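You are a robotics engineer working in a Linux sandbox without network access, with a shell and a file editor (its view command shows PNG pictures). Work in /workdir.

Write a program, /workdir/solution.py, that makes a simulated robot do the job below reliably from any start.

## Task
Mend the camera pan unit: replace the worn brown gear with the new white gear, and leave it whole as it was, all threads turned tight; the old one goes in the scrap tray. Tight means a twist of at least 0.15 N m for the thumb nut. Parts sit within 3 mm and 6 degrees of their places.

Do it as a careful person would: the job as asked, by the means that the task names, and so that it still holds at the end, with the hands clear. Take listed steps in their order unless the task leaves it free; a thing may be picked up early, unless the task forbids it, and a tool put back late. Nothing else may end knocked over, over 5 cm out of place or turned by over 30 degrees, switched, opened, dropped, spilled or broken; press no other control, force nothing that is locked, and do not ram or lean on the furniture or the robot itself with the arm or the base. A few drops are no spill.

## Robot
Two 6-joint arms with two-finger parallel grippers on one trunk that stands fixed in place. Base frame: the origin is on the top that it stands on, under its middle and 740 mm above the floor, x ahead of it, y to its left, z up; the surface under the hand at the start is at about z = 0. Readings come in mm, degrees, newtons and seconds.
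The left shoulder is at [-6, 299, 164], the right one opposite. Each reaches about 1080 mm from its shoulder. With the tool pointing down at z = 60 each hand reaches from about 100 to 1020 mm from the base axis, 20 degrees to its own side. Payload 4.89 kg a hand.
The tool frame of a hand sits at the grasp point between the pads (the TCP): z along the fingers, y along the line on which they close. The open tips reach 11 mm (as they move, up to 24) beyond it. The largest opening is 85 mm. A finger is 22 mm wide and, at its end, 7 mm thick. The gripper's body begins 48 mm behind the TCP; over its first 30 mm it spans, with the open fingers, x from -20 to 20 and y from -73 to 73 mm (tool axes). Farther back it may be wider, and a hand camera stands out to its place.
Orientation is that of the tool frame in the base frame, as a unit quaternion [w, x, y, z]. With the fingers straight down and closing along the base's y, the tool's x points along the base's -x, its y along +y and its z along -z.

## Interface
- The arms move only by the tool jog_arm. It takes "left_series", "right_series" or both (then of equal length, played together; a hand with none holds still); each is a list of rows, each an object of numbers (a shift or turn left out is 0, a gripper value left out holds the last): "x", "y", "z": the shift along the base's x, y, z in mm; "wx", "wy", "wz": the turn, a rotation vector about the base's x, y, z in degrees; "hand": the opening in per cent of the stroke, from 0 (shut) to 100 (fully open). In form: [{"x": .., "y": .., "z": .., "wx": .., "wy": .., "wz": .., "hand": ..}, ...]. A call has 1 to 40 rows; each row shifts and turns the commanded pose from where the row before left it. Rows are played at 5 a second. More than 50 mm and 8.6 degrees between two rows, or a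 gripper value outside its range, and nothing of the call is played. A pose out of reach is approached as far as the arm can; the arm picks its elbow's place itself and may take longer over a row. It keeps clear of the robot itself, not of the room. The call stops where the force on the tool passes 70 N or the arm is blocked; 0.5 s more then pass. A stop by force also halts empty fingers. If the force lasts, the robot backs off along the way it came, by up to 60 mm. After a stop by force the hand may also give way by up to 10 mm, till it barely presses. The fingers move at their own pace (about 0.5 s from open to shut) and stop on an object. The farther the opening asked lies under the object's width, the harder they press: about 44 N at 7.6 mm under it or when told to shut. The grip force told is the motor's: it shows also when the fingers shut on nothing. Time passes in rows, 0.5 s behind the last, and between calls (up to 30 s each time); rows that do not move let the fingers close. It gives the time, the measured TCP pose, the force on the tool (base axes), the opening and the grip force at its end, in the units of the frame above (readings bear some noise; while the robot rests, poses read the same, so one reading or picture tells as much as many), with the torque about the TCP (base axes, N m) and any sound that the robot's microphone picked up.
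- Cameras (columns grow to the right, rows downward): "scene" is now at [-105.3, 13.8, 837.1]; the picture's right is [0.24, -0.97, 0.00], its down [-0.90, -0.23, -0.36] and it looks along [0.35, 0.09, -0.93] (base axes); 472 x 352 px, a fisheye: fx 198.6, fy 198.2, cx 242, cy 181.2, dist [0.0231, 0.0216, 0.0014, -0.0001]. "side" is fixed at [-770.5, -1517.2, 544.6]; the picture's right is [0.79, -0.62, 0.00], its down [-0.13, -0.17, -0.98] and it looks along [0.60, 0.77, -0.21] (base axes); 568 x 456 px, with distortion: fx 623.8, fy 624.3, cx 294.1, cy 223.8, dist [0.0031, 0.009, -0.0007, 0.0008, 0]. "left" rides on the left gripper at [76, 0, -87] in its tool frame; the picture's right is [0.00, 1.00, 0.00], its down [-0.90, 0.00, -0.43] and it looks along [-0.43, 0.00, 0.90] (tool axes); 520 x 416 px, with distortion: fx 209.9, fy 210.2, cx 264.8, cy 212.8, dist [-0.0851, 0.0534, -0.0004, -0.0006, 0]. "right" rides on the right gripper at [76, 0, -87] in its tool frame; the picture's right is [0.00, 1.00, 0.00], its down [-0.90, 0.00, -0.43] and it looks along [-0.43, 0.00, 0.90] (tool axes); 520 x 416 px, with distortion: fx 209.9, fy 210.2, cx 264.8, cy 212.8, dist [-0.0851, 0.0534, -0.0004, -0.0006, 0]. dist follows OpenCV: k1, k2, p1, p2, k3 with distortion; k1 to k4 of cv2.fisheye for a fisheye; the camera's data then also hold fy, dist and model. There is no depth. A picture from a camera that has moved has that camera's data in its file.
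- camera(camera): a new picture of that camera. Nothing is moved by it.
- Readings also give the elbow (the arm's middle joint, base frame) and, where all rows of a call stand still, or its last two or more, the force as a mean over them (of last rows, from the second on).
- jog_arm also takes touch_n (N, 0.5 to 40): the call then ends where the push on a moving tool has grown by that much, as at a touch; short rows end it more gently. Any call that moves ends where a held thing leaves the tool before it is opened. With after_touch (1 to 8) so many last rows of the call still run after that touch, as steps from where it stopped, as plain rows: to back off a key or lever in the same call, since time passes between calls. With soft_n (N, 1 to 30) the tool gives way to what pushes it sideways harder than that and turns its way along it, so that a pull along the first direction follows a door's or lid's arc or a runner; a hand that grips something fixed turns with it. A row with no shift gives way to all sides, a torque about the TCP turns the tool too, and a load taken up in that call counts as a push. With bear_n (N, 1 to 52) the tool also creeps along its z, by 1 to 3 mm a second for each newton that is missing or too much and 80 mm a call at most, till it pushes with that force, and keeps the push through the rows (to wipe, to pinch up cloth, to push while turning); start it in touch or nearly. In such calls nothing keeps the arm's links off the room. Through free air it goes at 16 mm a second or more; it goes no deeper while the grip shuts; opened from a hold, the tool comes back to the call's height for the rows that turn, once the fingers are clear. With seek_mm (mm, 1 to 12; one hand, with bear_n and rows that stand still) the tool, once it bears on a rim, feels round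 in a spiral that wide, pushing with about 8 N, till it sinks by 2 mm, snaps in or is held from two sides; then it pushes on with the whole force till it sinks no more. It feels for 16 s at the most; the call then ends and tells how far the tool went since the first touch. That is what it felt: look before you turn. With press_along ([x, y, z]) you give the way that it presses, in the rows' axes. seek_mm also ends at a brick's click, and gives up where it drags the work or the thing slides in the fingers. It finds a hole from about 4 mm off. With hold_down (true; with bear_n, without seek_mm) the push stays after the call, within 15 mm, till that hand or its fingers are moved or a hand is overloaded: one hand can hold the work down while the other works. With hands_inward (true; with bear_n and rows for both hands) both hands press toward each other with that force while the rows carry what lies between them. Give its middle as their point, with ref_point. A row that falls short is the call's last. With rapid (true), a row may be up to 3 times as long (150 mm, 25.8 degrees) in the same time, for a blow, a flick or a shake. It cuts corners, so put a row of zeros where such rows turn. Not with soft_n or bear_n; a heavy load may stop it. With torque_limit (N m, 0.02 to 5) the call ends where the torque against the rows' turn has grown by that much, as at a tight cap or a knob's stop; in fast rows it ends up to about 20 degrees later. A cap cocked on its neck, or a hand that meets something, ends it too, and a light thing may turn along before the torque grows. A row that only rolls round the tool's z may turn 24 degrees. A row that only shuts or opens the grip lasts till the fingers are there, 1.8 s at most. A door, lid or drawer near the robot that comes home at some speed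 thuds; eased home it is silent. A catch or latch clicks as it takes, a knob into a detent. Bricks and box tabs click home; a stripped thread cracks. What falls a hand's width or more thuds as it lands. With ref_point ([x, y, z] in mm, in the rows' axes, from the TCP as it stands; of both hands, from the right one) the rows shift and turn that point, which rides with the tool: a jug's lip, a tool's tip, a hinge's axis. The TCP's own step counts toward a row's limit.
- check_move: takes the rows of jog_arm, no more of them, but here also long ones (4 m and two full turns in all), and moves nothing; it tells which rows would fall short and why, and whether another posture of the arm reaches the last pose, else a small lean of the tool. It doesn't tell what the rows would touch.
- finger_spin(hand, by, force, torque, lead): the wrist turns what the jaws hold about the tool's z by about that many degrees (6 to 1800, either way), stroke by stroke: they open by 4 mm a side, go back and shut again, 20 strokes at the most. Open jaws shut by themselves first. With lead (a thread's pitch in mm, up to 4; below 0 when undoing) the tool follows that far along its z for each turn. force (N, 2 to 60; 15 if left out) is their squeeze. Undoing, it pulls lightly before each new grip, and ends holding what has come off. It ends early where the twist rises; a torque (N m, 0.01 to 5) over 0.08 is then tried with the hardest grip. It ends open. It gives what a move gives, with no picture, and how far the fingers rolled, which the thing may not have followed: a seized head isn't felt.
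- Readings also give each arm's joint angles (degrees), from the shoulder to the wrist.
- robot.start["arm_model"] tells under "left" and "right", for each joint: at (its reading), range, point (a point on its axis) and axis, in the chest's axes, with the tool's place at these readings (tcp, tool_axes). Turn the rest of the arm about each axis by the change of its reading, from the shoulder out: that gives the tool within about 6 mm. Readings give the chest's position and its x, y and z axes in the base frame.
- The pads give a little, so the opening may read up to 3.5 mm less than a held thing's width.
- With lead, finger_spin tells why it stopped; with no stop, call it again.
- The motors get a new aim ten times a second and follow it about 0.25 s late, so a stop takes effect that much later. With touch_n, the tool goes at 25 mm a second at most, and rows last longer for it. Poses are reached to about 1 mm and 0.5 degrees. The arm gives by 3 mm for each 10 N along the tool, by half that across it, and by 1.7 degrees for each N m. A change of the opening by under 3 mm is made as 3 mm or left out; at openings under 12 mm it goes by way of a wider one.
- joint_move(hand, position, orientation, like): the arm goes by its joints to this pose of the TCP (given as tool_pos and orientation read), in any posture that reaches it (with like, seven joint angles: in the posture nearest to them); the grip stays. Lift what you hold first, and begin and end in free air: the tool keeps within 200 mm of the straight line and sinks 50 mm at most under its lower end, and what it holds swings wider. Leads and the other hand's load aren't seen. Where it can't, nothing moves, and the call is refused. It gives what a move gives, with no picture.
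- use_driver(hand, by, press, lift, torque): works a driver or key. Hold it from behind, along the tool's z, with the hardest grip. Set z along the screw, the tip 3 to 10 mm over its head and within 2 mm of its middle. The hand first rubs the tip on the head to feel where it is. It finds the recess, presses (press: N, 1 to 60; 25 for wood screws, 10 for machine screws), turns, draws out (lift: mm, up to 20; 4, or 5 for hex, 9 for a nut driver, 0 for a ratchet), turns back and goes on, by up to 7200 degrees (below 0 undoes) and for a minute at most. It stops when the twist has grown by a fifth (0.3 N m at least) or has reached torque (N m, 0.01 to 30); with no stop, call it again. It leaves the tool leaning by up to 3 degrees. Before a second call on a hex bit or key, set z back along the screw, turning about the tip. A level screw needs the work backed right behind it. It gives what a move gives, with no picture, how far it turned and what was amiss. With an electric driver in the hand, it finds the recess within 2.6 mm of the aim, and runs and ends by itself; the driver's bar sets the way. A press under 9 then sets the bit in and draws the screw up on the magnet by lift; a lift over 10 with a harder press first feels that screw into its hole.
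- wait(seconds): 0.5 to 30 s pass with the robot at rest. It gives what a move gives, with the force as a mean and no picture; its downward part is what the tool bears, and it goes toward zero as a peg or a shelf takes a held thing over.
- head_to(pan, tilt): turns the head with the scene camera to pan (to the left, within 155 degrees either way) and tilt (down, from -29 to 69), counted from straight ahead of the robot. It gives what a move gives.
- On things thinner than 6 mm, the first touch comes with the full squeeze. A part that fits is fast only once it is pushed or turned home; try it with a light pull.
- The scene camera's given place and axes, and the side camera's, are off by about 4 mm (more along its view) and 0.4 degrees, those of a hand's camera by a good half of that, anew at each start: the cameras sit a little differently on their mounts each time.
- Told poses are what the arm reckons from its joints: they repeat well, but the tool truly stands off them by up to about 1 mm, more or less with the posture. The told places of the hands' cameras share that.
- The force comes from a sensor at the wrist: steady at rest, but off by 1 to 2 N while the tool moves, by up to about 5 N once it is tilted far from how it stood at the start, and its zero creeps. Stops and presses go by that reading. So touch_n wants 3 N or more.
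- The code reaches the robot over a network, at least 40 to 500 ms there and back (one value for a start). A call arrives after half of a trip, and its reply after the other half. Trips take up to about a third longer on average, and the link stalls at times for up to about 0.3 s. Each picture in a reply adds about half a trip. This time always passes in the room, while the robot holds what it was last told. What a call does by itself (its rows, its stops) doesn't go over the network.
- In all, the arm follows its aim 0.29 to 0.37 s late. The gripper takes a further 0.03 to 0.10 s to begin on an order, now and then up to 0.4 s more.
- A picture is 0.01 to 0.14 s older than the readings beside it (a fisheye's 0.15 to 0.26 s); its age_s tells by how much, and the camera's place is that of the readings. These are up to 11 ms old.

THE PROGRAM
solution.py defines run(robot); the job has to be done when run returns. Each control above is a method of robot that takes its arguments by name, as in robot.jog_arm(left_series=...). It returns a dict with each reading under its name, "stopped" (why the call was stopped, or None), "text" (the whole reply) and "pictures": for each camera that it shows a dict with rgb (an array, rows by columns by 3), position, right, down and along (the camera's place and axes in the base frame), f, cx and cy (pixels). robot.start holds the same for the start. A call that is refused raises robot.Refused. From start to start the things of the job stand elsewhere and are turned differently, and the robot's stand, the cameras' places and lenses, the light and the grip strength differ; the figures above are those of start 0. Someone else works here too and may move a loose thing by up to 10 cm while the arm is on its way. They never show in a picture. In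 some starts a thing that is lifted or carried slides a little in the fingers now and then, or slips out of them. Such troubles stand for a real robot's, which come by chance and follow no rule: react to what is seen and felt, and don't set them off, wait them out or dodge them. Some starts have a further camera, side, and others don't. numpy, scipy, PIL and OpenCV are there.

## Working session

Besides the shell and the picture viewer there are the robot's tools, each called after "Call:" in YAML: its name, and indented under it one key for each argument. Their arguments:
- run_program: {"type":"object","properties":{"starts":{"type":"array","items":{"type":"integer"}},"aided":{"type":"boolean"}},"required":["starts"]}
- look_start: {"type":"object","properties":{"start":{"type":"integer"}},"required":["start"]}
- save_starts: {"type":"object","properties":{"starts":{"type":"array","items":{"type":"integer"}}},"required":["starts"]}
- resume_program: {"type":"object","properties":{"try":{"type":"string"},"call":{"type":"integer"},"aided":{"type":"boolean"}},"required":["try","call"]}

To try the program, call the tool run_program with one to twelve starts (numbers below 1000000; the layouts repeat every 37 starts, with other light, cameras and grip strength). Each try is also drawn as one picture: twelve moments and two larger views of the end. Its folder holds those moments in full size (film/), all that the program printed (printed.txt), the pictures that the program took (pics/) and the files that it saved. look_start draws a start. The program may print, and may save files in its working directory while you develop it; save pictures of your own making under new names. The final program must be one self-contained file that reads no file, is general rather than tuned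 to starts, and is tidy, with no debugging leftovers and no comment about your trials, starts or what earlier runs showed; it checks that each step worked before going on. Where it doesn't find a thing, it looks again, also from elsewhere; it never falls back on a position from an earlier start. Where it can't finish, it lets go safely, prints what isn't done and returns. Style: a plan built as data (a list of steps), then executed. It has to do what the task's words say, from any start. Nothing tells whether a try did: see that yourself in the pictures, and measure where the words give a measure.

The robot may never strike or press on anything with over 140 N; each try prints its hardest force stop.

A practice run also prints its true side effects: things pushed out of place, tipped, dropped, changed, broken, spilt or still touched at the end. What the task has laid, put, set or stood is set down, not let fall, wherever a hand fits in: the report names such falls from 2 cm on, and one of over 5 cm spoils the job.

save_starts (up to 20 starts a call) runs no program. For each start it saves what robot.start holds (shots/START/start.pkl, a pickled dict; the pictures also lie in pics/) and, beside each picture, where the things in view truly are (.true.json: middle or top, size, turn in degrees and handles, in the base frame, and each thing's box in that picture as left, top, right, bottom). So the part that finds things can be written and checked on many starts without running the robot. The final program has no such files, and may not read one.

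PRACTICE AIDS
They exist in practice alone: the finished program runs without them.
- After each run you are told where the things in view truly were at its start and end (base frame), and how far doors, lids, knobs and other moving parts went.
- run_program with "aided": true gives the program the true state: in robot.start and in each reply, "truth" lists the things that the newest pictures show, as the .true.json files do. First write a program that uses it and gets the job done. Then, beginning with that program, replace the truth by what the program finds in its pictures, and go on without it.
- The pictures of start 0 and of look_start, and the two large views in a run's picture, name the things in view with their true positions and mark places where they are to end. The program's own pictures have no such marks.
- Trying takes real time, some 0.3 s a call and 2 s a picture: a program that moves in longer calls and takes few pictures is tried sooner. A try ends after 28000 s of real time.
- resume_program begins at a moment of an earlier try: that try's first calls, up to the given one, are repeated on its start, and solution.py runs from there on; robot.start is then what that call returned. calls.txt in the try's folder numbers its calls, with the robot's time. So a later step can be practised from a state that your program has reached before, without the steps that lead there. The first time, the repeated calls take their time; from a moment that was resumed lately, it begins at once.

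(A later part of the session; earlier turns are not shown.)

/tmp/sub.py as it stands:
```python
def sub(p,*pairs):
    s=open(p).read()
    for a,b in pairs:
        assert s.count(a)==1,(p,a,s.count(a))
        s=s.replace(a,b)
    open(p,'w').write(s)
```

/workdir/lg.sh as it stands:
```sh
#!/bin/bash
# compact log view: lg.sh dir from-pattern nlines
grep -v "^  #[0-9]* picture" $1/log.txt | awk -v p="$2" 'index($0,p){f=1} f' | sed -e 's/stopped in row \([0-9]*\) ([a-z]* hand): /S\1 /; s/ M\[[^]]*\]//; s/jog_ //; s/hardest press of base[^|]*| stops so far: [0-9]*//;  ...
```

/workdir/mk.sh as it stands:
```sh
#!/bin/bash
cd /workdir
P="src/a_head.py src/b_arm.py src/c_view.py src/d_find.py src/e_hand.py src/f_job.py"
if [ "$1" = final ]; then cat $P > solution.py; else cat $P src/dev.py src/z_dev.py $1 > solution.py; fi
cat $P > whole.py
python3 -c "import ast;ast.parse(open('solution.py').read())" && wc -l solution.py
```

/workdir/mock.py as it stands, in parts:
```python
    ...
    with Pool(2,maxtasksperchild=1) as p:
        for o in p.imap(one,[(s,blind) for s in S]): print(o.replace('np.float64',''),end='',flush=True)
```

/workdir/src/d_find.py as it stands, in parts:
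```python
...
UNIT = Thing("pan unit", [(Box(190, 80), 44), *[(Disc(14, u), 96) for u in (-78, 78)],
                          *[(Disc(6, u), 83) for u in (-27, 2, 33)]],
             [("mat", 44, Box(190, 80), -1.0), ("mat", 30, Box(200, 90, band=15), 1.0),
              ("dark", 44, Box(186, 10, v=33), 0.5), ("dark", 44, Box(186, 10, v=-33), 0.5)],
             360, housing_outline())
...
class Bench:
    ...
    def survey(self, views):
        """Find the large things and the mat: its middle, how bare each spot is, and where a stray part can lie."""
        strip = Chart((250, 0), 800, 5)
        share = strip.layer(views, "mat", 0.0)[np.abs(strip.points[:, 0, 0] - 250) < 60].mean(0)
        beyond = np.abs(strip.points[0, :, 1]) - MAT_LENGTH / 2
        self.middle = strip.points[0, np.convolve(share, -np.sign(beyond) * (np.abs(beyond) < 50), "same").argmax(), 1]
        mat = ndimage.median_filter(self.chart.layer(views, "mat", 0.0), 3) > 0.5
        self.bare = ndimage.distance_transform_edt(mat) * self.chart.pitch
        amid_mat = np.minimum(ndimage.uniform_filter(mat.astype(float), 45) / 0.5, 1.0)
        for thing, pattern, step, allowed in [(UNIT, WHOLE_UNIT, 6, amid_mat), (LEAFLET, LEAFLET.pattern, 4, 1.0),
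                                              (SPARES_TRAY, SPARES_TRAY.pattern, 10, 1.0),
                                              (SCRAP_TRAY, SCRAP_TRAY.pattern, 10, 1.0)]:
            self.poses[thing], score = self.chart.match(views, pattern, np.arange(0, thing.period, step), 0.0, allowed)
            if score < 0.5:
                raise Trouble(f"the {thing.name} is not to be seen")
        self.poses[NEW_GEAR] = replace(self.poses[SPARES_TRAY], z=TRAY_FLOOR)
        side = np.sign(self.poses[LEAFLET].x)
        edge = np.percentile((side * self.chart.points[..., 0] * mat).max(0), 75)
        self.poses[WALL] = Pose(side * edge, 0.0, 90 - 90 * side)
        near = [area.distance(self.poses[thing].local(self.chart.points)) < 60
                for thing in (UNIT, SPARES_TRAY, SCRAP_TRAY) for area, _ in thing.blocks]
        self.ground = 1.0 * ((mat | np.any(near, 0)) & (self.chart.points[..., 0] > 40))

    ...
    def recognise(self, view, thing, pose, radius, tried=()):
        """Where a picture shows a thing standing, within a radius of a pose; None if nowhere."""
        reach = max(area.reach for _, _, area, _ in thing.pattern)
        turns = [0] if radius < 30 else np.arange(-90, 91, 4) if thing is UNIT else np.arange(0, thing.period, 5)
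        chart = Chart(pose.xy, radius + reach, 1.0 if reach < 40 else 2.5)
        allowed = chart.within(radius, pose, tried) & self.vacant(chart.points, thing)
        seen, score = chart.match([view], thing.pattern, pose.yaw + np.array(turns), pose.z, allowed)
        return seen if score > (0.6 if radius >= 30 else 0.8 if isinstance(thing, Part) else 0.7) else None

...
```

```bash
cd /workdir && python3 - <<'E'
from sub import sub
sub('src/d_find.py',
("""        turns = [0] if radius < 30 else np.arange(-90, 91, 4) if thing is UNIT else np.arange(0, thing.period, 5)
""","""        turns = [0]
        if radius >= 30 and thing.period:
            turns = np.arange(-90, 91, 4) if thing is UNIT else np.arange(0, thing.period, 5)
"""),
("(self.chart.points[..., 0] > 40))","(self.chart.points[..., 0] > -40))"))
E
./mk.sh && python3 t61.py 2>&1 | sed 's/np.float64//g' | sed -n 3,16p | cut -c1-220; cat src/x_drop.py src/x_drop2.py; cat dr.sh
```

```text
1701 solution.py
ground [1.00 1.00 1.00]
283 Pose(x=(45.0), y=(111.0), yaw=0.0, z=0.0, tilt=0.0, spin=0.0) Pose(x=(45.0), y=(112.33333333333333), yaw=0.0, z=0.0, tilt=0.0, spin=0.0)
287 Pose(x=(37.66666666666667), y=(103.66666666666667), yaw=0.0, z=0.0, tilt=0.0, spin=0.0) Pose(x=(37.666666666666664), y=(105.0), yaw=0.0, z=0.0, tilt=0.0, spin=0.0)
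291 Pose(x=(37.66666666666667), y=(107.33333333333333), yaw=0.0, z=0.0, tilt=0.0, spin=0.0) Pose(x=(37.666666666666664), y=(108.66666666666667), yaw=0.0, z=0.0, tilt=0.0, spin=0.0)
body Pose(x=(38.2556661912396), y=(107.15848389314648), yaw=(0.0), z=(0.0), tilt=(0.0), spin=(0.0))
283 Pose(x=(45.2556661912396), y=(111.15848389314648), yaw=(0.0), z=(0.0), tilt=0.0, spin=0.0)
  floor [np.float32(0.08), np.float32(0.0)] (Pose(x=(43.72842801180095), y=(111.5090985057598), yaw=(1.1985778922325034e-08), z=(0.0), tilt=0.0, spin=0.0), (1.0))
291 Pose(x=(38.2556661912396), y=(107.15848389314648), yaw=(0.0), z=(0.0), tilt=0.0, spin=0.0)
  floor [np.float32(0.09), np.float32(0.0)] (Pose(x=(37.740325954161065), y=(107.27863582410801), yaw=(9.568532671386808e-09), z=(0.0), tilt=0.0, spin=0.0), (1.0))
297 Pose(x=(47.2556661912396), y=(110.15848389314648), yaw=(0.0), z=(0.0), tilt=0.0, spin=0.0)
  floor [np.float32(0.1), np.float32(0.0)] (Pose(x=(46.043018654219786), y=(110.61312935266649), yaw=(-8.174428636216512e-09), z=(0.0), tilt=0.0, spin=0.0), (1.0))
307 Pose(x=(39.2556661912396), y=(110.15848389314648), yaw=(0.0), z=(0.0), tilt=0.0, spin=0.0)
  floor [np.float32(0.1), np.float32(0.0)] (Pose(x=(39.079370468571845), y=(109.60367115848027), yaw=(-5.204426063636373e-09), z=(0.0), tilt=0.0, spin=0.0), (1.0))
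268 (Pose(x=(99.0), y=(104.0), yaw=0, z=0, tilt=0.0, spin=0.0), np.float32(0.9971006)) [ True]

# deliberate releases, to exercise the recovery
DROP = {"spacer": .5, "brass": .35, "blue": .45, "worn": .45, "new": .45, "thumb": .3, "study": 0, "bearing": 0}
ATTEMPTS = 9


class Dropper:
    def __init__(self, robot):
        self._r, self.start, self.Refused = robot, robot.start, robot.Refused
        self.rng = np.random.default_rng(int(robot.start["pictures"]["left"]["rgb"].sum()) % 100000)
        self.hold, self.count = None, None

    def __getattr__(self, name):
        return getattr(self._r, name)

    def jog_arm(self, **kw):
        hand = JOB[0].hand
        key = "left_series" if "left_series" in kw else "right_series"
        if hand and hand.hold is not self.hold:
            self.hold = hand.hold
            self.count = None
            if self.hold and not self.hold.tilt and self.hold.proper and self.rng.random() < DROP[self.hold.part.name.split()[0]]:
                self.count = self.rng.uniform(10, 330)
        if self.count is not None and len(kw) == 1:
            for k, row in enumerate(kw[key]):
                self.count -= np.linalg.norm([row["x"], row["y"], row["z"]])
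                if self.count < 0:
                    self.count = None
                    rows = [dict(r) for r in kw[key][:k + 2]]
                    rows[k]["hand"] = (self.hold.width + 12) / .85
                    self._r.jog_arm(**{key: rows})
                    self._r.wait(seconds=2)
                    o = self._r.jog_arm(**{key: [dict(hand=0)]})
                    log("  DROP", self.hold.part.name, o[hand.side + "_tool_pos"], "row", {a: round(b) for a, b in row.items() if a in "xyz"})
                    for cam in ("scene", hand.side):
                        self._r.camera(camera=cam)
                        self._r.tell(self.hold.part.name.replace("new ", "").split(" at ")[0])
                    return dict(o, stopped="the held thing left the tool")
        return self._r.jog_arm(**kw)


def run(robot):
    _run(Dropper(Logged(robot)))

# deliberate releases of the plate and the study camera, to exercise the recovery
DROP = collections.defaultdict(float, {"study": .6, "bearing": .5})


class Dropper:
    def __init__(self, robot):
        self._r, self.start, self.Refused = robot, robot.start, robot.Refused
        self.rng = np.random.default_rng(int(robot.start["pictures"]["left"]["rgb"].sum()) % 100000)
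        self.hold, self.count, self.drops = None, None, collections.Counter()

    def __getattr__(self, name):
        return getattr(self._r, name)

    def jog_arm(self, **kw):
        hand = JOB[0].hand
        key = "left_series" if "left_series" in kw else "right_series"
        if hand and hand.hold is not self.hold:
            self.hold = hand.hold
            self.count = None
            if self.hold and not self.hold.tilt and self.hold.proper and self.drops[self.hold.part] < 2 and self.rng.random() < DROP[self.hold.part.name.split()[0]]:
                self.count = self.rng.uniform(10, 330)
        if self.count is not None and len(kw) == 1:
            for k, row in enumerate(kw[key]):
                self.count -= np.linalg.norm([row["x"], row["y"], row["z"]])
                if self.count < 0:
                    self.count = None
                    self.drops[self.hold.part] += 1
                    rows = [dict(r) for r in kw[key][:k + 2]]
                    rows[k]["hand"] = (self.hold.width + 12) / .85
                    self._r.jog_arm(**{key: rows})
                    self._r.wait(seconds=2)
                    o = self._r.jog_arm(**{key: [dict(hand=0)]})
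                    log("  DROP", self.hold.part.name, o[hand.side + "_tool_pos"], "row", {a: round(b) for a, b in row.items() if a in "xyz"})
                    for cam in ("scene", hand.side):
                        self._r.camera(camera=cam)
                        self._r.tell(self.hold.part.name.replace("new ", "").split(" at ")[0])
                    return dict(o, stopped="the held thing left the tool")
        return self._r.jog_arm(**kw)


def run(robot):
    _run(Dropper(Logged(robot)))
#!/bin/bash
# drops and what became of them
for d in "$@"; do echo "--- $d"; python3 - $d <<'P'
import sys,re
L=open(sys.argv[1]+'/log.txt').read().split('\n'); last=None; show=0
for i,l in enumerate(L):
    if 'DROP' in l:
        ts=[x for x in L[i+1:i+9] if x.startswith('     T')]; ts=list(dict.fromkeys(ts))
        print(l[:100],'|',' '.join(re.sub(r'\s+T [a-z ]*','',t) for t in ts)); show=1
    elif '!!' in l and 'slipped' not in l and l[-40:]!=last: print('    ',l[:150]); last=l[-40:]
    elif 'body' in l[:12]: print('    ',re.sub(r'body .* near','near',l.split(' unit')[0]).strip()[:120])
    elif 'z 84.0) score' in l: print('    ',l.strip())
P
done
```

```bash
cd /workdir && ./mk.sh src/x_drop.py
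```

```text
1744 solution.py
```

Call:
run_program:
  starts: [1,5,13,16,20,24,30,33]
  aided: true

```text
start 1: the program ran to its end; ended at 1920 s after 1118 calls; force stops 0; side effects: pan nut0 on the floor; picture: runs/047_start1/film.png
truly, at the start (base frame, mm): pan unit housing middle [261.0, 128.0, 48.0], turned -129.0 degrees; white gear middle [200.0, 379.0, 15.0], turned -87.0 degrees; blue gear middle [260.0, 127.0, 65.0], turned -129.0 degrees; brass output gear middle [241.0, 102.0, 87.0], turned -129.0 degrees; bearing plate middle [261.0, 128.0, 81.0], turned -129.0 degrees; thumb nut middle [310.0, 189.0, 92.0], turned -129.0 degrees; thumb nut middle [213.0, 67.0, 92.0], turned -129.0 degrees; study camera middle [236.0, 106.0, 123.0], turned -129.0 degrees; worn brown gear middle [278.0, 149.0, 57.0], turned -129.0 degrees; pan scrap top [203.0, -135.0, 4.0], turned -6.0 degrees; pan unit leaflet middle [513.0, -24.0, 133.0], turned -95.0 degrees; scrap tray middle [203.0, -135.0, 9.0], turned -6.0 degrees
truly, at the end (base frame, mm): pan unit housing middle [261.0, 128.0, 48.0], turned -129.0 degrees; white gear middle [200.0, 379.0, 15.0], turned -87.0 degrees; blue gear middle [260.0, 126.0, 65.0], turned -129.0 degrees; brass output gear middle [240.0, 102.0, 87.0], turned -128.0 degrees; bearing plate middle [262.0, 127.0, 81.0], turned -129.0 degrees; thumb nut middle [415.0, 317.0, -729.0], turned -9.0 degrees; thumb nut middle [99.0, 215.0, 9.0], turned -30.0 degrees; study camera middle [309.0, 7.0, 22.0], turned -171.0 degrees; worn brown gear middle [278.0, 149.0, 57.0], turned -129.0 degrees; pan scrap top [203.0, -135.0, 4.0], turned -6.0 degrees
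take off the thumb nut at the motor end: the thumb nut at the motor end slipped out of the fingers
take off the thumb nut at the motor end: the right hand has no room or reach
take off the thumb nut at the motor end: the left hand has no room or reach
take off the thumb nut at the motor end: the thumb nut at the motor end is not to be found
take off the thumb nut at the motor end: the left hand has no room or reach
take off the thumb nut at the motor end: the thumb nut at the motor end is not to be found
take off the thumb nut at the motor end: the fingers did not close on the thumb nut at the motor end
take off the thumb nut at the motor end: the fingers did not close on the thumb nut at the motor end
take off the thumb nut at the motor end: the left hand has no room or reach
Not done: take off the thumb nut at the motor end; take off the bearing plate; take off the spacer; take off the brass output gear; take off the blue gear; scrap the worn brown gear; put on the new white gear; put on the blue gear; put on the brass output gear; put on the spacer; put on the bearing plate; put on the thumb nut at the motor end; tighten the thumb nut at the motor end; put on the thumb nut at the output end; tighten the thumb nut at the output end; put on the study camera

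start 5: the program ran to its end; ended at 905 s after 346 calls; force stops 0; side effects: none; picture: runs/047_start5/film.png
truly, at the start (base frame, mm): pan unit housing middle [176.0, -38.0, 48.0], turned -24.0 degrees; white gear middle [116.0, 250.0, 15.0], turned -93.0 degrees; blue gear middle [178.0, -38.0, 65.0], turned -24.0 degrees; brass output gear middle [206.0, -51.0, 87.0], turned -24.0 degrees; bearing plate middle [176.0, -38.0, 81.0], turned -24.0 degrees; thumb nut middle [105.0, -5.0, 92.0], turned -24.0 degrees; study camera middle [204.0, -57.0, 123.0], turned -24.0 degrees; worn brown gear middle [151.0, -26.0, 57.0], turned -24.0 degrees; pan scrap top [253.0, -361.0, 4.0], turned -87.0 degrees; pan unit leaflet middle [496.0, -48.0, 133.0], turned -90.0 degrees
truly, at the end (base frame, mm): pan unit housing middle [176.0, -37.0, 48.0], turned -24.0 degrees; white gear middle [116.0, 250.0, 15.0], turned -93.0 degrees; blue gear middle [178.0, -38.0, 65.0], turned -24.0 degrees; brass output gear middle [206.0, -50.0, 87.0], turned -24.0 degrees; orange spacer middle [257.0, 1.0, 6.0], turned 61.0 degrees; bearing plate middle [220.0, -200.0, 21.0], turned 29.0 degrees; thumb nut middle [172.0, -227.0, 9.0], turned 59.0 degrees; study camera middle [242.0, 75.0, 22.0], turned 30.0 degrees; worn brown gear middle [152.0, -26.0, 57.0], turned -24.0 degrees; pan scrap top [253.0, -361.0, 4.0], turned -87.0 degrees
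take off the spacer: the spacer slipped out of the fingers
take off the spacer: the fingers did not close on the spacer
take off the spacer: the fingers did not close on the spacer
take off the spacer: the fingers did not close on the spacer
take off the spacer: the fingers did not close on the spacer
take off the spacer: the fingers did not close on the spacer
take off the spacer: the fingers did not close on the spacer
take off the spacer: the fingers did not close on the spacer
take off the spacer: the fingers did not close on the spacer
Not done: take off the spacer; take off the brass output gear; take off the blue gear; scrap the worn brown gear; put on the new white gear; put on the blue gear; put on the brass output gear; put on the spacer; put on the bearing plate; put on the thumb nut at the motor end; tighten the thumb nut at the motor end; put on the thumb nut at the output end; tighten the thumb nut at the output end; put on the study camera

start 13: the program ran to its end; ended at 1203 s after 553 calls; force stops 0; side effects: none; picture: runs/047_start13/film.png
truly, at the start (base frame, mm): pan unit housing middle [245.0, -33.0, 48.0], turned -113.0 degrees; white gear middle [141.0, 206.0, 15.0], turned -126.0 degrees; blue gear middle [244.0, -35.0, 65.0], turned -113.0 degrees; brass output gear middle [232.0, -63.0, 87.0], turned -113.0 degrees; bearing plate middle [245.0, -33.0, 81.0], turned -113.0 degrees; thumb nut middle [275.0, 39.0, 92.0], turned -113.0 degrees; thumb nut middle [215.0, -105.0, 92.0], turned -113.0 degrees; study camera middle [227.0, -61.0, 123.0], turned -113.0 degrees; worn brown gear middle [256.0, -8.0, 57.0], turned -113.0 degrees; pan scrap top [200.0, -249.0, 4.0], turned -61.0 degrees; pan unit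 leaflet middle [437.0, -81.0, 133.0], turned -91.0 degrees
truly, at the end (base frame, mm): pan unit housing middle [244.0, -32.0, 48.0], turned -112.0 degrees; white gear middle [315.0, 67.0, 12.0], turned 177.0 degrees; blue gear middle [120.0, -100.0, 11.0], turned 0.0 degrees; brass output gear middle [120.0, 0.0, 25.0], turned 169.0 degrees; bearing plate middle [360.0, 260.0, 21.0], turned 0.0 degrees; thumb nut middle [306.0, 260.0, 9.0], turned 49.0 degrees; thumb nut middle [416.0, 260.0, 9.0], turned 62.0 degrees; study camera middle [276.0, 161.0, 22.0], turned -90.0 degrees; worn brown gear middle [201.0, -251.0, 15.0], turned -120.0 degrees; pan scrap top [200.0, -249.0, 4.0], turned -61.0 degrees
take off the thumb nut at the motor end: the thumb nut at the motor end slipped out of the fingers
take off the brass output gear: the brass output gear slipped out of the fingers
take off the brass output gear: the brass output gear slipped out of the fingers
take off the blue gear: the blue gear slipped out of the fingers
put on the new white gear: the new white gear slipped out of the fingers
put on the new white gear: the new white gear slipped out of the fingers
put on the new white gear: the new white gear slipped out of the fingers
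put on the new white gear: the right hand has no room or reach
put on the new white gear: the left hand has no room or reach
put on the new white gear: the left hand has no room or reach
put on the new white gear: the right hand has no room or reach
put on the new white gear: the right hand has no room or reach
put on the new white gear: the left hand has no room or reach
Not done: put on the new white gear; put on the blue gear; put on the brass output gear; put on the spacer; put on the bearing plate; put on the thumb nut at the motor end; tighten the thumb nut at the motor end; put on the thumb nut at the output end; tighten the thumb nut at the output end; put on the study camera

start 16: the program ran to its end; ended at 1020 s after 393 calls; force stops 0; side effects: none; picture: runs/047_start16/film.png
truly, at the start (base frame, mm): pan unit housing middle [256.0, -56.0, 48.0], turned 104.0 degrees; white gear middle [22.0, -232.0, 15.0], turned 76.0 degrees; blue gear middle [255.0, -54.0, 65.0], turned 104.0 degrees; brass output gear middle [247.0, -24.0, 87.0], turned 104.0 degrees; bearing plate middle [256.0, -56.0, 81.0], turned 104.0 degrees; thumb nut middle [275.0, -131.0, 92.0], turned 104.0 degrees; thumb nut middle [236.0, 20.0, 92.0], turned 104.0 degrees; study camera middle [253.0, -22.0, 123.0], turned 104.0 degrees; worn brown gear middle [262.0, -82.0, 57.0], turned 104.0 degrees; pan scrap top [65.0, 169.0, 4.0], turned -144.0 degrees; plate rest middle [255.0, 190.0, 9.0], turned 90.0 degrees
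truly, at the end (base frame, mm): pan unit housing middle [255.0, -56.0, 48.0], turned 104.0 degrees; white gear middle [22.0, -232.0, 15.0], turned 76.0 degrees; blue gear middle [254.0, -54.0, 65.0], turned 104.0 degrees; brass output gear middle [246.0, -24.0, 87.0], turned 104.0 degrees; orange spacer middle [160.0, -159.0, 6.0], turned 36.0 degrees; bearing plate middle [279.0, -261.0, 21.0], turned 60.0 degrees; thumb nut middle [253.0, -308.0, 9.0], turned -179.0 degrees; thumb nut middle [307.0, -213.0, 9.0], turned 180.0 degrees; study camera middle [126.0, -100.0, 22.0], turned 90.0 degrees; worn brown gear middle [262.0, -82.0, 57.0], turned 104.0 degrees; pan scrap top [65.0, 169.0, 4.0], turned -144.0 degrees
take off the spacer: the spacer slipped out of the fingers
take off the spacer: the spacer slipped out of the fingers
take off the spacer: the spacer slipped out of the fingers
take off the spacer: the spacer slipped out of the fingers
take off the spacer: the spacer slipped out of the fingers
take off the spacer: the spacer slipped out of the fingers
take off the spacer: the spacer slipped out of the fingers
take off the spacer: the spacer slipped out of the fingers
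take off the spacer: the spacer slipped out of the fingers
Not done: take off the spacer; take off the brass output gear; take off the blue gear; scrap the worn brown gear; put on the new white gear; put on the blue gear; put on the brass output gear; put on the spacer; put on the bearing plate; put on the thumb nut at the motor end; tighten the thumb nut at the motor end; put on the thumb nut at the output end; tighten the thumb nut at the output end; put on the study camera

start 20: the program ran to its end; ended at 892 s after 319 calls; force stops 0; side effects: none; picture: runs/047_start20/film.png
truly, at the start (base frame, mm): pan unit housing middle [180.0, 4.0, 48.0], turned 8.0 degrees; white gear middle [152.0, -175.0, 15.0], turned 75.0 degrees; blue gear middle [182.0, 5.0, 65.0], turned 8.0 degrees; brass output gear middle [213.0, 9.0, 87.0], turned 8.0 degrees; bearing plate middle [180.0, 4.0, 81.0], turned 8.0 degrees; thumb nut middle [103.0, -6.0, 92.0], turned 8.0 degrees; thumb nut middle [258.0, 14.0, 92.0], turned 8.0 degrees; study camera middle [214.0, 3.0, 123.0], turned 8.0 degrees; worn brown gear middle [153.0, 1.0, 57.0], turned 8.0 degrees; pan scrap top [15.0, 177.0, 4.0], turned -111.0 degrees
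truly, at the end (base frame, mm): pan unit housing middle [180.0, 6.0, 48.0], turned 8.0 degrees; white gear middle [152.0, -175.0, 15.0], turned 75.0 degrees; blue gear middle [320.0, 120.0, 11.0], turned 30.0 degrees; brass output gear middle [120.0, 119.0, 25.0], turned -1.0 degrees; orange spacer middle [281.0, 161.0, 4.0], turned -32.0 degrees; bearing plate middle [300.0, -160.0, 21.0], turned 90.0 degrees; thumb nut middle [300.0, -215.0, 9.0], turned 89.0 degrees; thumb nut middle [301.0, -105.0, 9.0], turned 0.0 degrees; study camera middle [196.0, 137.0, 22.0], turned -60.0 degrees; worn brown gear middle [300.0, 205.0, 12.0], turned 143.0 degrees; pan scrap top [15.0, 177.0, 4.0], turned -111.0 degrees
take off the spacer: the spacer slipped out of the fingers
take off the spacer: the spacer slipped out of the fingers
take off the brass output gear: the brass output gear slipped out of the fingers
scrap the worn brown gear: the worn brown gear slipped out of the fingers
scrap the worn brown gear: the left hand has no room or reach
recover: the left hand has no room or reach
recover: the left hand has no room or reach
recover: the left hand has no room or reach
recover: the left hand has no room or reach
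recover: the left hand has no room or reach
recover: the left hand has no room or reach
recover: the left hand has no room or reach
recover: the left hand has no room or reach
recover: the left hand has no room or reach
Not done: scrap the worn brown gear; put on the new white gear; put on the blue gear; put on the brass output gear; put on the spacer; put on the bearing plate; put on the thumb nut at the motor end; tighten the thumb nut at the motor end; put on the thumb nut at the output end; tighten the thumb nut at the output end; put on the study camera

start 24: the program ran to its end; ended at 2361 s after 1017 calls; force stops 0; side effects: none; picture: runs/047_start24/film.png
truly, at the start (base frame, mm): pan unit housing middle [139.0, -37.0, 48.0], turned -79.0 degrees; white gear middle [141.0, 226.0, 15.0], turned -50.0 degrees; blue gear middle [140.0, -39.0, 65.0], turned -79.0 degrees; brass output gear middle [146.0, -70.0, 87.0], turned -79.0 degrees; bearing plate middle [139.0, -37.0, 81.0], turned -79.0 degrees; thumb nut middle [125.0, 40.0, 92.0], turned -79.0 degrees; thumb nut middle [154.0, -114.0, 92.0], turned -79.0 degrees; study camera middle [140.0, -71.0, 123.0], turned -79.0 degrees; worn brown gear middle [135.0, -11.0, 57.0], turned -79.0 degrees; pan scrap top [238.0, -289.0, 4.0], turned -74.0 degrees; pan unit leaflet middle [465.0, -72.0, 133.0], turned -91.0 degrees; scrap tray middle [238.0, -289.0, 9.0], turned -74.0 degrees
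truly, at the end (base frame, mm): pan unit housing middle [139.0, -36.0, 48.0], turned -79.0 degrees; blue gear middle [139.0, -38.0, 65.0], turned -80.0 degrees; brass output gear middle [145.0, -69.0, 87.0], turned -157.0 degrees; bearing plate middle [139.0, -36.0, 81.0], turned -79.0 degrees; thumb nut middle [124.0, 40.0, 92.0], turned 171.0 degrees; thumb nut middle [153.0, -113.0, 92.0], turned -103.0 degrees; study camera middle [139.0, -70.0, 123.0], turned -79.0 degrees; worn brown gear middle [239.0, -287.0, 15.0], turned -116.0 degrees; pan scrap top [238.0, -289.0, 4.0], turned -74.0 degrees
take off the thumb nut at the motor end: the thumb nut at the motor end slipped out of the fingers
take off the brass output gear: the brass output gear slipped out of the fingers
take off the blue gear: the blue gear slipped out of the fingers
scrap the worn brown gear: the worn brown gear slipped out of the fingers
scrap the worn brown gear: the fingers did not close on the worn brown gear
scrap the worn brown gear: the fingers did not close on the worn brown gear
scrap the worn brown gear: the worn brown gear slipped out of the fingers
scrap the worn brown gear: the worn brown gear slipped out of the fingers
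scrap the worn brown gear: the worn brown gear slipped out of the fingers
scrap the worn brown gear: the worn brown gear slipped out of the fingers
put on the brass output gear: the brass output gear slipped out of the fingers
put on the brass output gear: the brass output gear slipped out of the fingers
put on the brass output gear: the fingers did not close on the brass output gear
put on the thumb nut at the output end: the thumb nut at the output end slipped out of the fingers
The worn gear is in the scrap tray, and the unit is whole again with the new gear in it.

start 30: the program ran to its end; ended at 1890 s after 792 calls; force stops 0; side effects: none; picture: runs/047_start30/film.png
truly, at the start (base frame, mm): pan unit housing middle [193.0, -234.0, 48.0], turned -128.0 degrees; white gear middle [295.0, 178.0, 15.0], turned -128.0 degrees; blue gear middle [192.0, -235.0, 65.0], turned -128.0 degrees; brass output gear middle [173.0, -260.0, 87.0], turned -128.0 degrees; bearing plate middle [193.0, -234.0, 81.0], turned -128.0 degrees; thumb nut middle [241.0, -172.0, 92.0], turned -128.0 degrees; thumb nut middle [145.0, -295.0, 92.0], turned -128.0 degrees; study camera middle [168.0, -256.0, 123.0], turned -128.0 degrees; worn brown gear middle [209.0, -212.0, 57.0], turned -128.0 degrees; pan scrap top [225.0, -444.0, 4.0], turned -86.0 degrees; pan unit leaflet middle [442.0, -156.0, 133.0], turned -86.0 degrees
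truly, at the end (base frame, mm): pan unit housing middle [192.0, -232.0, 48.0], turned -127.0 degrees; white gear middle [208.0, -211.0, 57.0], turned 54.0 degrees; blue gear middle [190.0, -234.0, 65.0], turned 105.0 degrees; brass output gear middle [172.0, -259.0, 87.0], turned 3.0 degrees; bearing plate middle [191.0, -233.0, 81.0], turned -127.0 degrees; thumb nut middle [239.0, -170.0, 92.0], turned -30.0 degrees; thumb nut middle [144.0, -294.0, 92.0], turned -152.0 degrees; study camera middle [167.0, -255.0, 123.0], turned -128.0 degrees; worn brown gear middle [422.0, 118.0, 20.0], turned -71.0 degrees; pan scrap top [393.0, 170.0, 18.0], turned 80.0 degrees
take off the brass output gear: the brass output gear slipped out of the fingers
put on the blue gear: the blue gear slipped out of the fingers
put on the blue gear: the fingers did not close on the blue gear
put on the blue gear: the blue gear slipped out of the fingers
put on the brass output gear: the brass output gear slipped out of the fingers
put on the brass output gear: the fingers did not close on the brass output gear
put on the thumb nut at the output end: the thumb nut at the output end slipped out of the fingers
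put on the thumb nut at the output end: the thumb nut at the output end slipped out of the fingers
The worn gear is in the scrap tray, and the unit is whole again with the new gear in it.

start 33: the program ran to its end; ended at 1912 s after 709 calls; force stops 0; side effects: none; picture: runs/047_start33/film.png
truly, at the start (base frame, mm): pan unit housing middle [265.0, 54.0, 48.0], turned -64.0 degrees; white gear middle [221.0, 278.0, 15.0], turned -68.0 degrees; blue gear middle [266.0, 52.0, 65.0], turned -64.0 degrees; brass output gear middle [279.0, 24.0, 87.0], turned -64.0 degrees; bearing plate middle [265.0, 54.0, 81.0], turned -64.0 degrees; thumb nut middle [231.0, 124.0, 92.0], turned -64.0 degrees; thumb nut middle [299.0, -16.0, 92.0], turned -64.0 degrees; study camera middle [274.0, 22.0, 123.0], turned -64.0 degrees; worn brown gear middle [253.0, 78.0, 57.0], turned -64.0 degrees; pan scrap top [235.0, -202.0, 4.0], turned 165.0 degrees; pan unit leaflet middle [477.0, 45.0, 133.0], turned -87.0 degrees; spares tray middle [221.0, 278.0, 9.0], turned -68.0 degrees
truly, at the end (base frame, mm): pan unit housing middle [263.0, 52.0, 48.0], turned -64.0 degrees; white gear middle [251.0, 77.0, 57.0], turned 117.0 degrees; blue gear middle [264.0, 50.0, 65.0], turned -109.0 degrees; brass output gear middle [277.0, 22.0, 87.0], turned -117.0 degrees; bearing plate middle [263.0, 52.0, 80.0], turned -64.0 degrees; thumb nut middle [229.0, 122.0, 92.0], turned 167.0 degrees; thumb nut middle [296.0, -18.0, 92.0], turned 84.0 degrees; study camera middle [272.0, 19.0, 123.0], turned -64.0 degrees; worn brown gear middle [236.0, -202.0, 15.0], turned 133.0 degrees; pan scrap top [235.0, -203.0, 4.0], turned 165.0 degrees
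take off the thumb nut at the motor end: the thumb nut at the motor end slipped out of the fingers
take off the blue gear: the blue gear slipped out of the fingers
scrap the worn brown gear: the worn brown gear slipped out of the fingers
put on the brass output gear: the brass output gear slipped out of the fingers
put on the spacer: the spacer slipped out of the fingers
The worn gear is in the scrap tray, and the unit is whole again with the new gear in it.
```

```bash
cd /workdir && ./dr.sh runs/047_start{5,16,20,30} | cut -c1-190
```

```text
--- runs/047_start5
  DROP spacer [319.8, 39.9, 184.5] row {'x': 40, 'y': 13, 'z': 0} | [255.0, -2.0, 6.0] 36.0 90 [-2.0, 15.0]
     near (255.88 -2.35 yaw 0.00 z 0.0) -> (255.71 -2.73 yaw -180.00 z 0.0) [255.7, -2.7, 4.5]
       !! take spacer Trouble('the fingers did not close on the spacer')
     near (256.79 0.23 yaw 0.00 z 0.0) -> (257.60 0.68 yaw -180.00 z 0.0) [257.6, 0.7, 4.5]
     near (257.11 0.66 yaw 0.00 z 0.0) -> (257.00 0.58 yaw -180.00 z 0.0) [257.0, 0.6, 4.5]
     near (256.51 0.80 yaw 0.00 z 0.0) -> (256.22 1.08 yaw -180.00 z 0.0) [256.2, 1.1, 4.5]
     near (255.77 0.96 yaw 0.00 z 0.0) -> (256.07 1.24 yaw -180.00 z 0.0) [256.1, 1.2, 4.5]
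     near (256.99 1.16 yaw 0.00 z 0.0) -> (257.12 1.44 yaw -180.00 z 0.0) [257.1, 1.4, 4.5]
     near (256.65 1.33 yaw 0.00 z 0.0) -> (256.82 1.64 yaw -180.00 z 0.0) [256.8, 1.6, 4.5]
     near (257.70 1.55 yaw 0.00 z 0.0) -> (257.46 1.34 yaw -180.00 z 0.0) [257.5, 1.3, 4.5]
--- runs/047_start16
  DROP spacer [140.0, 0.5, 183.8] row {'x': -31, 'y': 20, 'z': 0} | [167.0, -17.0, 4.0] 99.0 0 [0.0, 9.0]
     near (168.17 -16.83 yaw 0.00 z 0.0) -> (168.14 -17.03 yaw -180.00 z 0.0) [168.1, -17.0, 4.5]
  DROP spacer [168.3, -17.0, 105.3] row {'x': 0, 'y': 0, 'z': 27} | [169.0, -14.0, 4.0] 96.0 0 [0.0, 9.0]
     near (170.47 -14.83 yaw 0.00 z 0.0) -> (170.64 -14.63 yaw -180.00 z 0.0) [170.6, -14.6, 4.5]
  DROP spacer [169.1, -14.5, 78.7] row {'x': 0, 'y': 0, 'z': 27} | [169.0, -15.0, 4.0] 97.0 0 [0.0, 9.0]
     near (170.18 -14.50 yaw 0.00 z 0.0) -> (169.98 -15.01 yaw -180.00 z 0.0) [170.0, -15.0, 4.5]
  DROP spacer [169.6, -15.3, 185.6] row {'x': 0, 'y': 0, 'z': 27} | [170.0, -16.0, 4.0] 104.0 0 [0.0, 9.0]
     near (170.68 -16.38 yaw 0.00 z 0.0) -> (171.27 -15.66 yaw -180.00 z 0.0) [171.3, -15.7, 4.5]
  DROP spacer [170.5, -15.6, 159.2] row {'x': 0, 'y': 0, 'z': 27} | [176.0, -35.0, 4.0] 85.0 0 [0.0, 9.0]
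     near (175.92 -35.10 yaw 0.00 z 0.0) -> (176.28 -35.04 yaw -180.00 z 0.0) [176.3, -35.0, 4.5]
  DROP spacer [184.7, -114.7, 185.7] row {'x': 4, 'y': -40, 'z': 0} | [176.0, -38.0, 4.0] 106.0 0 [0.0, 9.0]
     near (177.12 -37.78 yaw 0.00 z 0.0) -> (177.19 -37.97 yaw -180.00 z 0.0) [177.2, -38.0, 4.5]
  DROP spacer [184.2, -115.6, 184.9] row {'x': 4, 'y': -39, 'z': 0} | [176.0, -40.0, 4.0] 114.0 0 [0.0, 9.0]
     near (176.62 -39.77 yaw 0.00 z 0.0) -> (177.14 -40.28 yaw -180.00 z 0.0) [177.1, -40.3, 4.5]
  DROP spacer [176.5, -39.8, 185.1] row {'x': 0, 'y': 0, 'z': 27} | [177.0, -40.0, 4.0] 126.0 0 [0.0, 9.0]
     near (177.58 -40.88 yaw 0.00 z 0.0) -> (177.42 -40.29 yaw -180.00 z 0.0) [177.4, -40.3, 4.5]
  DROP spacer [178.4, -164.9, 185.0] row {'x': -4, 'y': -3, 'z': 0} | [160.0, -159.0, 6.0] 36.0 90 [-2.0, 15.0]
--- runs/047_start20
  DROP spacer [246.4, 105.5, 184.4] row {'x': 23, 'y': 26, 'z': 0} | [231.0, 85.0, 4.0] 24.0 0 [0.0, 9.0]
     near (231.23 84.92 yaw 0.00 z 0.0) -> (230.92 84.46 yaw -180.00 z 0.0) [230.9, 84.5, 4.5]
  DROP spacer [230.8, 84.9, 78.8] row {'x': 0, 'y': 0, 'z': 27} | [231.0, 85.0, 4.0] 26.0 0 [0.0, 9.0]
     near (230.80 83.82 yaw 0.00 z 0.0) -> (230.95 84.34 yaw -180.00 z 0.0) [231.0, 84.3, 4.5]
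  DROP brass output gear [212.0, 10.1, 185.4] row {'x': 0, 'y': 0, 'z': 27} | [212.0, 10.0, 87.0] 8.0 0 [62.0, 112.0]
  DROP worn brown gear [89.2, 84.7, 184.8] row {'x': -22, 'y': 27, 'z': 0} | [96.0, 59.0, 12.0] -26.0 131 [-16.0, 40.0]
     near (92.53 54.70 yaw 0.00 z 0.0) -> (88.14 57.49 yaw 10.29 z 19.3 tilt 133 spin 0) [96.1, 58.9, 11.8]
     near (299.66 199.50 yaw 0.00 z 0.0) -> (298.81 197.67 yaw 84.96 z 18.7 tilt 130 spin 0) [299.6, 206.1, 11.6]
       !! take worn brown gear OutOfReach('the left hand has no room or reach')
--- runs/047_start30
  DROP brass output gear [80.2, -180.0, 184.6] row {'x': -31, 'y': 26, 'z': 0} | [105.0, -188.0, 25.0] -124.0 0 [0.0, 50.0]
     near (104.20 -188.00 yaw 0.00 z 0.0) -> (105.38 -187.92 yaw 0.00 z 0.0) [105.4, -187.9, 25.0]
  DROP blue gear [139.9, -199.9, 184.1] row {'x': 30, 'y': -20, 'z': 0} | [82.0, -161.0, 11.0] -121.0 0 [0.0, 22.0]
       !! take blue gear Trouble('the fingers did not close on the blue gear')
     near (81.23 -159.57 yaw 0.00 z 0.0) -> (82.90 -161.29 yaw 0.00 z 0.0) [82.9, -161.3, 11.0]
  DROP blue gear [82.2, -161.0, 159.1] row {'x': 0, 'y': 0, 'z': 26} | [82.0, -159.0, 11.0] -127.0 0 [0.0, 22.0]
     near (82.20 -161.00 yaw 0.00 z 0.0) -> (82.54 -159.85 yaw 0.00 z 0.0) [82.5, -159.9, 11.0]
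  DROP brass output gear [196.7, -263.5, 184.2] row {'x': -6, 'y': 1, 'z': 0} | [278.0, -348.0, 15.0] -106.0 112 [-25.0, 56.0]
       !! take brass output gear Trouble('the fingers did not close on the brass output gear')
     near (264.70 -351.50 yaw 0.00 z 0.0) -> (256.46 -348.50 yaw -0.95 z 25.9 tilt 113 spin 0) [279.5, -348.9, 16.2]
     near (380.10 302.80 yaw 0.00 z 0.0) -> (378.26 304.02 yaw 0.00 z 0.0) [378.3, 304.0, 25.0]
  DROP thumb nut at the output end [121.0, -177.7, 184.5] row {'x': -32, 'y': -28, 'z': 0} | [239.0, -170.0, 92.0] -30.0 0 [83.0, 101.0] [173.0, -120.0, 9.0] -65.0 180 [0.0, 18.0]
     match (238.34 -204.74 yaw 0.00 z 84.0) score 0.44
     near (172.33 -120.87 yaw 0.00 z 0.0) -> (173.23 -120.02 yaw 0.00 z 18.0 tilt 180 spin 0) [173.2, -120.0, 9.0]
     near (380.00 278.77 yaw 0.00 z 0.0) -> (383.88 282.88 yaw -142.14 z 7.2 tilt 67 spin 0) [377.4, 277.8, 10.8]
     near (347.37 292.87 yaw 0.00 z 0.0) -> (347.70 292.10 yaw 0.00 z 0.0) [347.7, 292.1, 9.0]
  DROP thumb nut at the output end [317.8, 222.3, 184.4] row {'x': -15, 'y': -35, 'z': 0} | [239.0, -170.0, 92.0] -30.0 0 [83.0, 101.0] [347.0, 293.0, 9.0] -105.0 0 [0.0, 18.0]
     match (239.05 -203.65 yaw 0.00 z 84.0) score 0.45
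     near (347.13 291.97 yaw 0.00 z 0.0) -> (347.39 292.79 yaw 0.00 z 0.0) [347.4, 292.8, 9.0]
```

View /workdir/runs/047_start30/film.png

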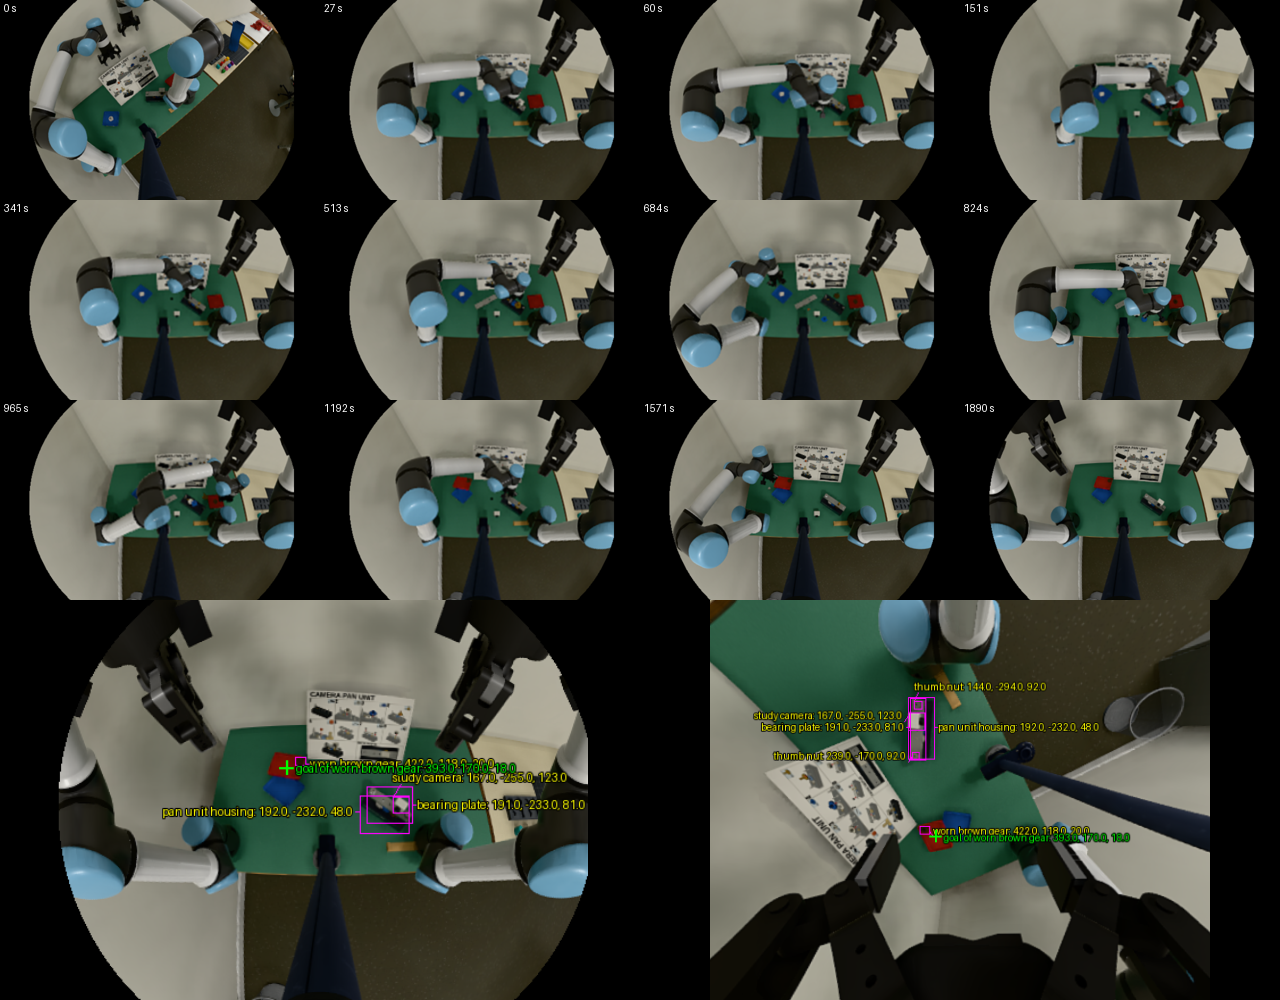

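```bash
cd /workdir && ./dr.sh runs/047_start{1,13} | cut -c1-170 | tail -42; echo; ./lg.sh runs/047_start20 "DROP worn" 400 150 | grep -v -E "match|outline|  #.* jog|^  #[0-9]+ [0-9]+s l" | head -40
```

```text
     near (304.50 -17.33 yaw 0.00 z 0.0) -> (296.44 -12.95 yaw 30.56 z 5.6 tilt 53 spin 0) [302.7, -9.3, 10.9]
       !! straddle thumb nut at the motor end OutOfReach('the left hand has no room or reach')
     match (278.37 181.01 yaw 0.00 z 84.0) score 0.53
     near (339.33 -6.50 yaw 0.00 z 0.0) -> None None
     near (304.50 -17.33 yaw 0.00 z 0.0) -> None None
     near (89.83 210.00 yaw 0.00 z 0.0) -> None None
     near (177.83 87.33 yaw 0.00 z 0.0) -> None None
       !! find thumb nut at the motor end OutOfReach('the thumb nut at the motor end is not to be found')
     near (318.44 -18.45 yaw 0.00 z 0.0) -> None None
     match (309.87 156.51 yaw 0.00 z 84.0) score 0.42
     near (336.77 -7.45 yaw 0.00 z 0.0) -> None None
     near (339.33 -6.50 yaw 0.00 z 0.0) -> (328.35 -9.25 yaw -58.44 z 5.9 tilt 58 spin 0) [332.3, -15.7, 10.7]
       !! take thumb nut at the motor end Trouble('the fingers did not close on the thumb nut at the motor end')
     near (341.19 7.25 yaw 0.00 z 0.0) -> None None
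     match (325.27 176.11 yaw 0.00 z 84.0) score 0.40
     near (280.69 216.25 yaw 0.00 z 0.0) -> None None
     near (339.33 -6.50 yaw 0.00 z 0.0) -> (329.30 -9.13 yaw -38.63 z 5.9 tilt 58 spin 0) [335.3, -13.9, 10.7]
     near (292.63 -10.96 yaw 0.00 z 0.0) -> (289.32 -9.74 yaw 26.73 z 5.8 tilt 57 spin 0) [296.0, -6.4, 10.7]
       !! straddle thumb nut at the motor end OutOfReach('the left hand has no room or reach')
--- runs/047_start13
  DROP thumb nut at the motor end [305.4, 259.7, 184.9] row {'x': -7, 'y': 30, 'z': 0} | [318.0, 208.0, 9.0] 50.0 0 [0.0, 18.0] [416.0, 260.0, 9.0] 62.0 0 [0.0, 18.0]
     match (283.90 8.81 yaw 0.00 z 84.0) score 0.55
     near (318.23 208.37 yaw 0.00 z 0.0) -> (318.00 208.13 yaw 0.00 z 0.0) [318.0, 208.1, 9.0]
  DROP brass output gear [120.0, 0.3, 82.9] row {'x': 0, 'y': 0, 'z': -34} | [124.0, -3.0, 25.0] 173.0 0 [0.0, 50.0]
     near (124.00 -3.70 yaw 0.00 z 0.0) -> (123.55 -3.30 yaw 0.00 z 0.0) [123.5, -3.3, 25.0]
     near (123.60 -3.50 yaw 0.00 z 0.0) -> (123.38 -4.26 yaw 0.00 z 0.0) [123.4, -4.3, 25.0]
  DROP blue gear [242.6, -34.4, 163.2] row {'x': 0, 'y': 0, 'z': 22} | [244.0, -34.0, 65.0] -112.0 0 [54.0, 76.0]
  DROP new white gear [141.6, 206.1, 185.2] row {'x': 0, 'y': 0, 'z': 30} | [141.0, 205.0, 15.0] -123.0 0 [4.0, 26.0]
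     near (141.60 206.10 yaw 0.00 z 4.0) -> (140.94 204.71 yaw 0.00 z 4.0) [140.9, 204.7, 15.0]
  DROP new white gear [141.8, 204.6, 155.2] row {'x': 0, 'y': 0, 'z': 30} | [142.0, 205.0, 15.0] -125.0 0 [4.0, 26.0]
     near (141.80 204.60 yaw 0.00 z 4.0) -> (141.48 204.59 yaw 0.00 z 4.0) [141.5, 204.6, 15.0]
  DROP new white gear [191.2, 76.3, 184.7] row {'x': 13, 'y': -32, 'z': 0} | [283.0, 80.0, 12.0] -179.0 131 [-16.0, 40.0]
     near (287.87 79.63 yaw 0.00 z 0.0) -> (288.76 77.01 yaw 124.97 z 19.5 tilt 134 spin 0) [284.2, 83.5, 11.9]
       !! straddle new white gear OutOfReach('the right hand has no room or reach')
     near (288.76 80.34 yaw 0.00 z 0.0) -> (288.75 76.43 yaw 128.55 z 19.5 tilt 134 spin 0) [283.8, 82.7, 11.9]
       !! straddle new white gear OutOfReach('the left hand has no room or reach')
     near (288.75 79.76 yaw 0.00 z 0.0) -> (289.09 75.69 yaw 134.24 z 19.4 tilt 133 spin 0) [283.5, 81.4, 11.9]
     near (317.67 66.96 yaw 0.00 z 0.0) -> (322.06 65.12 yaw 160.81 z 18.7 tilt 128 spin 0) [313.9, 68.0, 11.9]
       !! straddle new white gear OutOfReach('the right hand has no room or reach')
     near (315.39 65.12 yaw 0.00 z 0.0) -> (322.12 65.11 yaw 162.50 z 18.6 tilt 129 spin 0) [313.9, 67.7, 11.8]
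     near (315.45 65.11 yaw 0.00 z 0.0) -> (321.79 64.85 yaw 161.65 z 18.5 tilt 129 spin 0) [313.7, 67.5, 11.6]
       !! straddle new white gear OutOfReach('the left hand has no room or reach')

  DROP worn brown gear [89.2, 84.7, 184.8] row {'x': -22, 'y': 27, 'z': 0}
     T worn brown gear [96.0, 59.0, 12.0] -26.0 131 [-16.0, 40.0]
     T worn brown gear [96.0, 59.0, 12.0] -26.0 131 [-16.0, 40.0]
  !! scrap worn brown gear Trouble('the worn brown gear slipped out of the fingers')
== recover 
== scrap worn brown gear
   > find scrap tray (15.00 177.50 yaw 70.00 z 0.0)
     T scrap tray [15.0, 177.0, 9.0] -111.0 0 [0.0, 18.0]
== take worn brown gear
     share blue 0.00
     share red 0.00
     body worn brown gear near (92.53 54.70 yaw 0.00 z 0.0) -> (88.14 57.49 yaw 10.29 z 19.3 tilt 133 spin 0) [96.1, 58.9, 11.8] unit (179.71 5.89 yaw
   > find worn brown gear (88.14 57.49 yaw 10.29 z 19.3 tilt 133 spin 0)
     T worn brown gear [96.0, 59.0, 12.0] -26.0 131 [-16.0, 40.0]
   > straddle worn brown gear (-90.0, 25.5, 0.0, False, -7.0)
     share blue 0.00
     share red 0.00
     body worn brown gear near (299.66 199.50 yaw 0.00 z 0.0) -> (298.81 197.67 yaw 84.96 z 18.7 tilt 130 spin 0) [299.6, 206.1, 11.6] unit (179.71 5.
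   > find worn brown gear (298.81 197.67 yaw 84.96 z 18.7 tilt 130 spin 0)
     T worn brown gear [299.0, 206.0, 12.0] 144.0 130 [-17.0, 41.0]
   > straddle worn brown gear (180.0, 25.5, 68.0, True, 0.0)
  !! take worn brown gear OutOfReach('the left hand has no room or reach')
  !! scrap worn brown gear OutOfReach('the left hand has no room or reach')
== recover 
== park 
  !! park  OutOfReach('the left hand has no room or reach')
  !! recover  OutOfReach('the left hand has no room or reach')
== recover 
== park 
  !! park  OutOfReach('the left hand has no room or reach')
  !! recover  OutOfReach('the left hand has no room or reach')
== recover 
== park 
  !! park  OutOfReach('the left hand has no room or reach')
  !! recover  OutOfReach('the left hand has no room or reach')
== recover 
== park 
  !! park  OutOfReach('the left hand has no room or reach')
  !! recover  OutOfReach('the left hand has no room or reach')
== recover 
```

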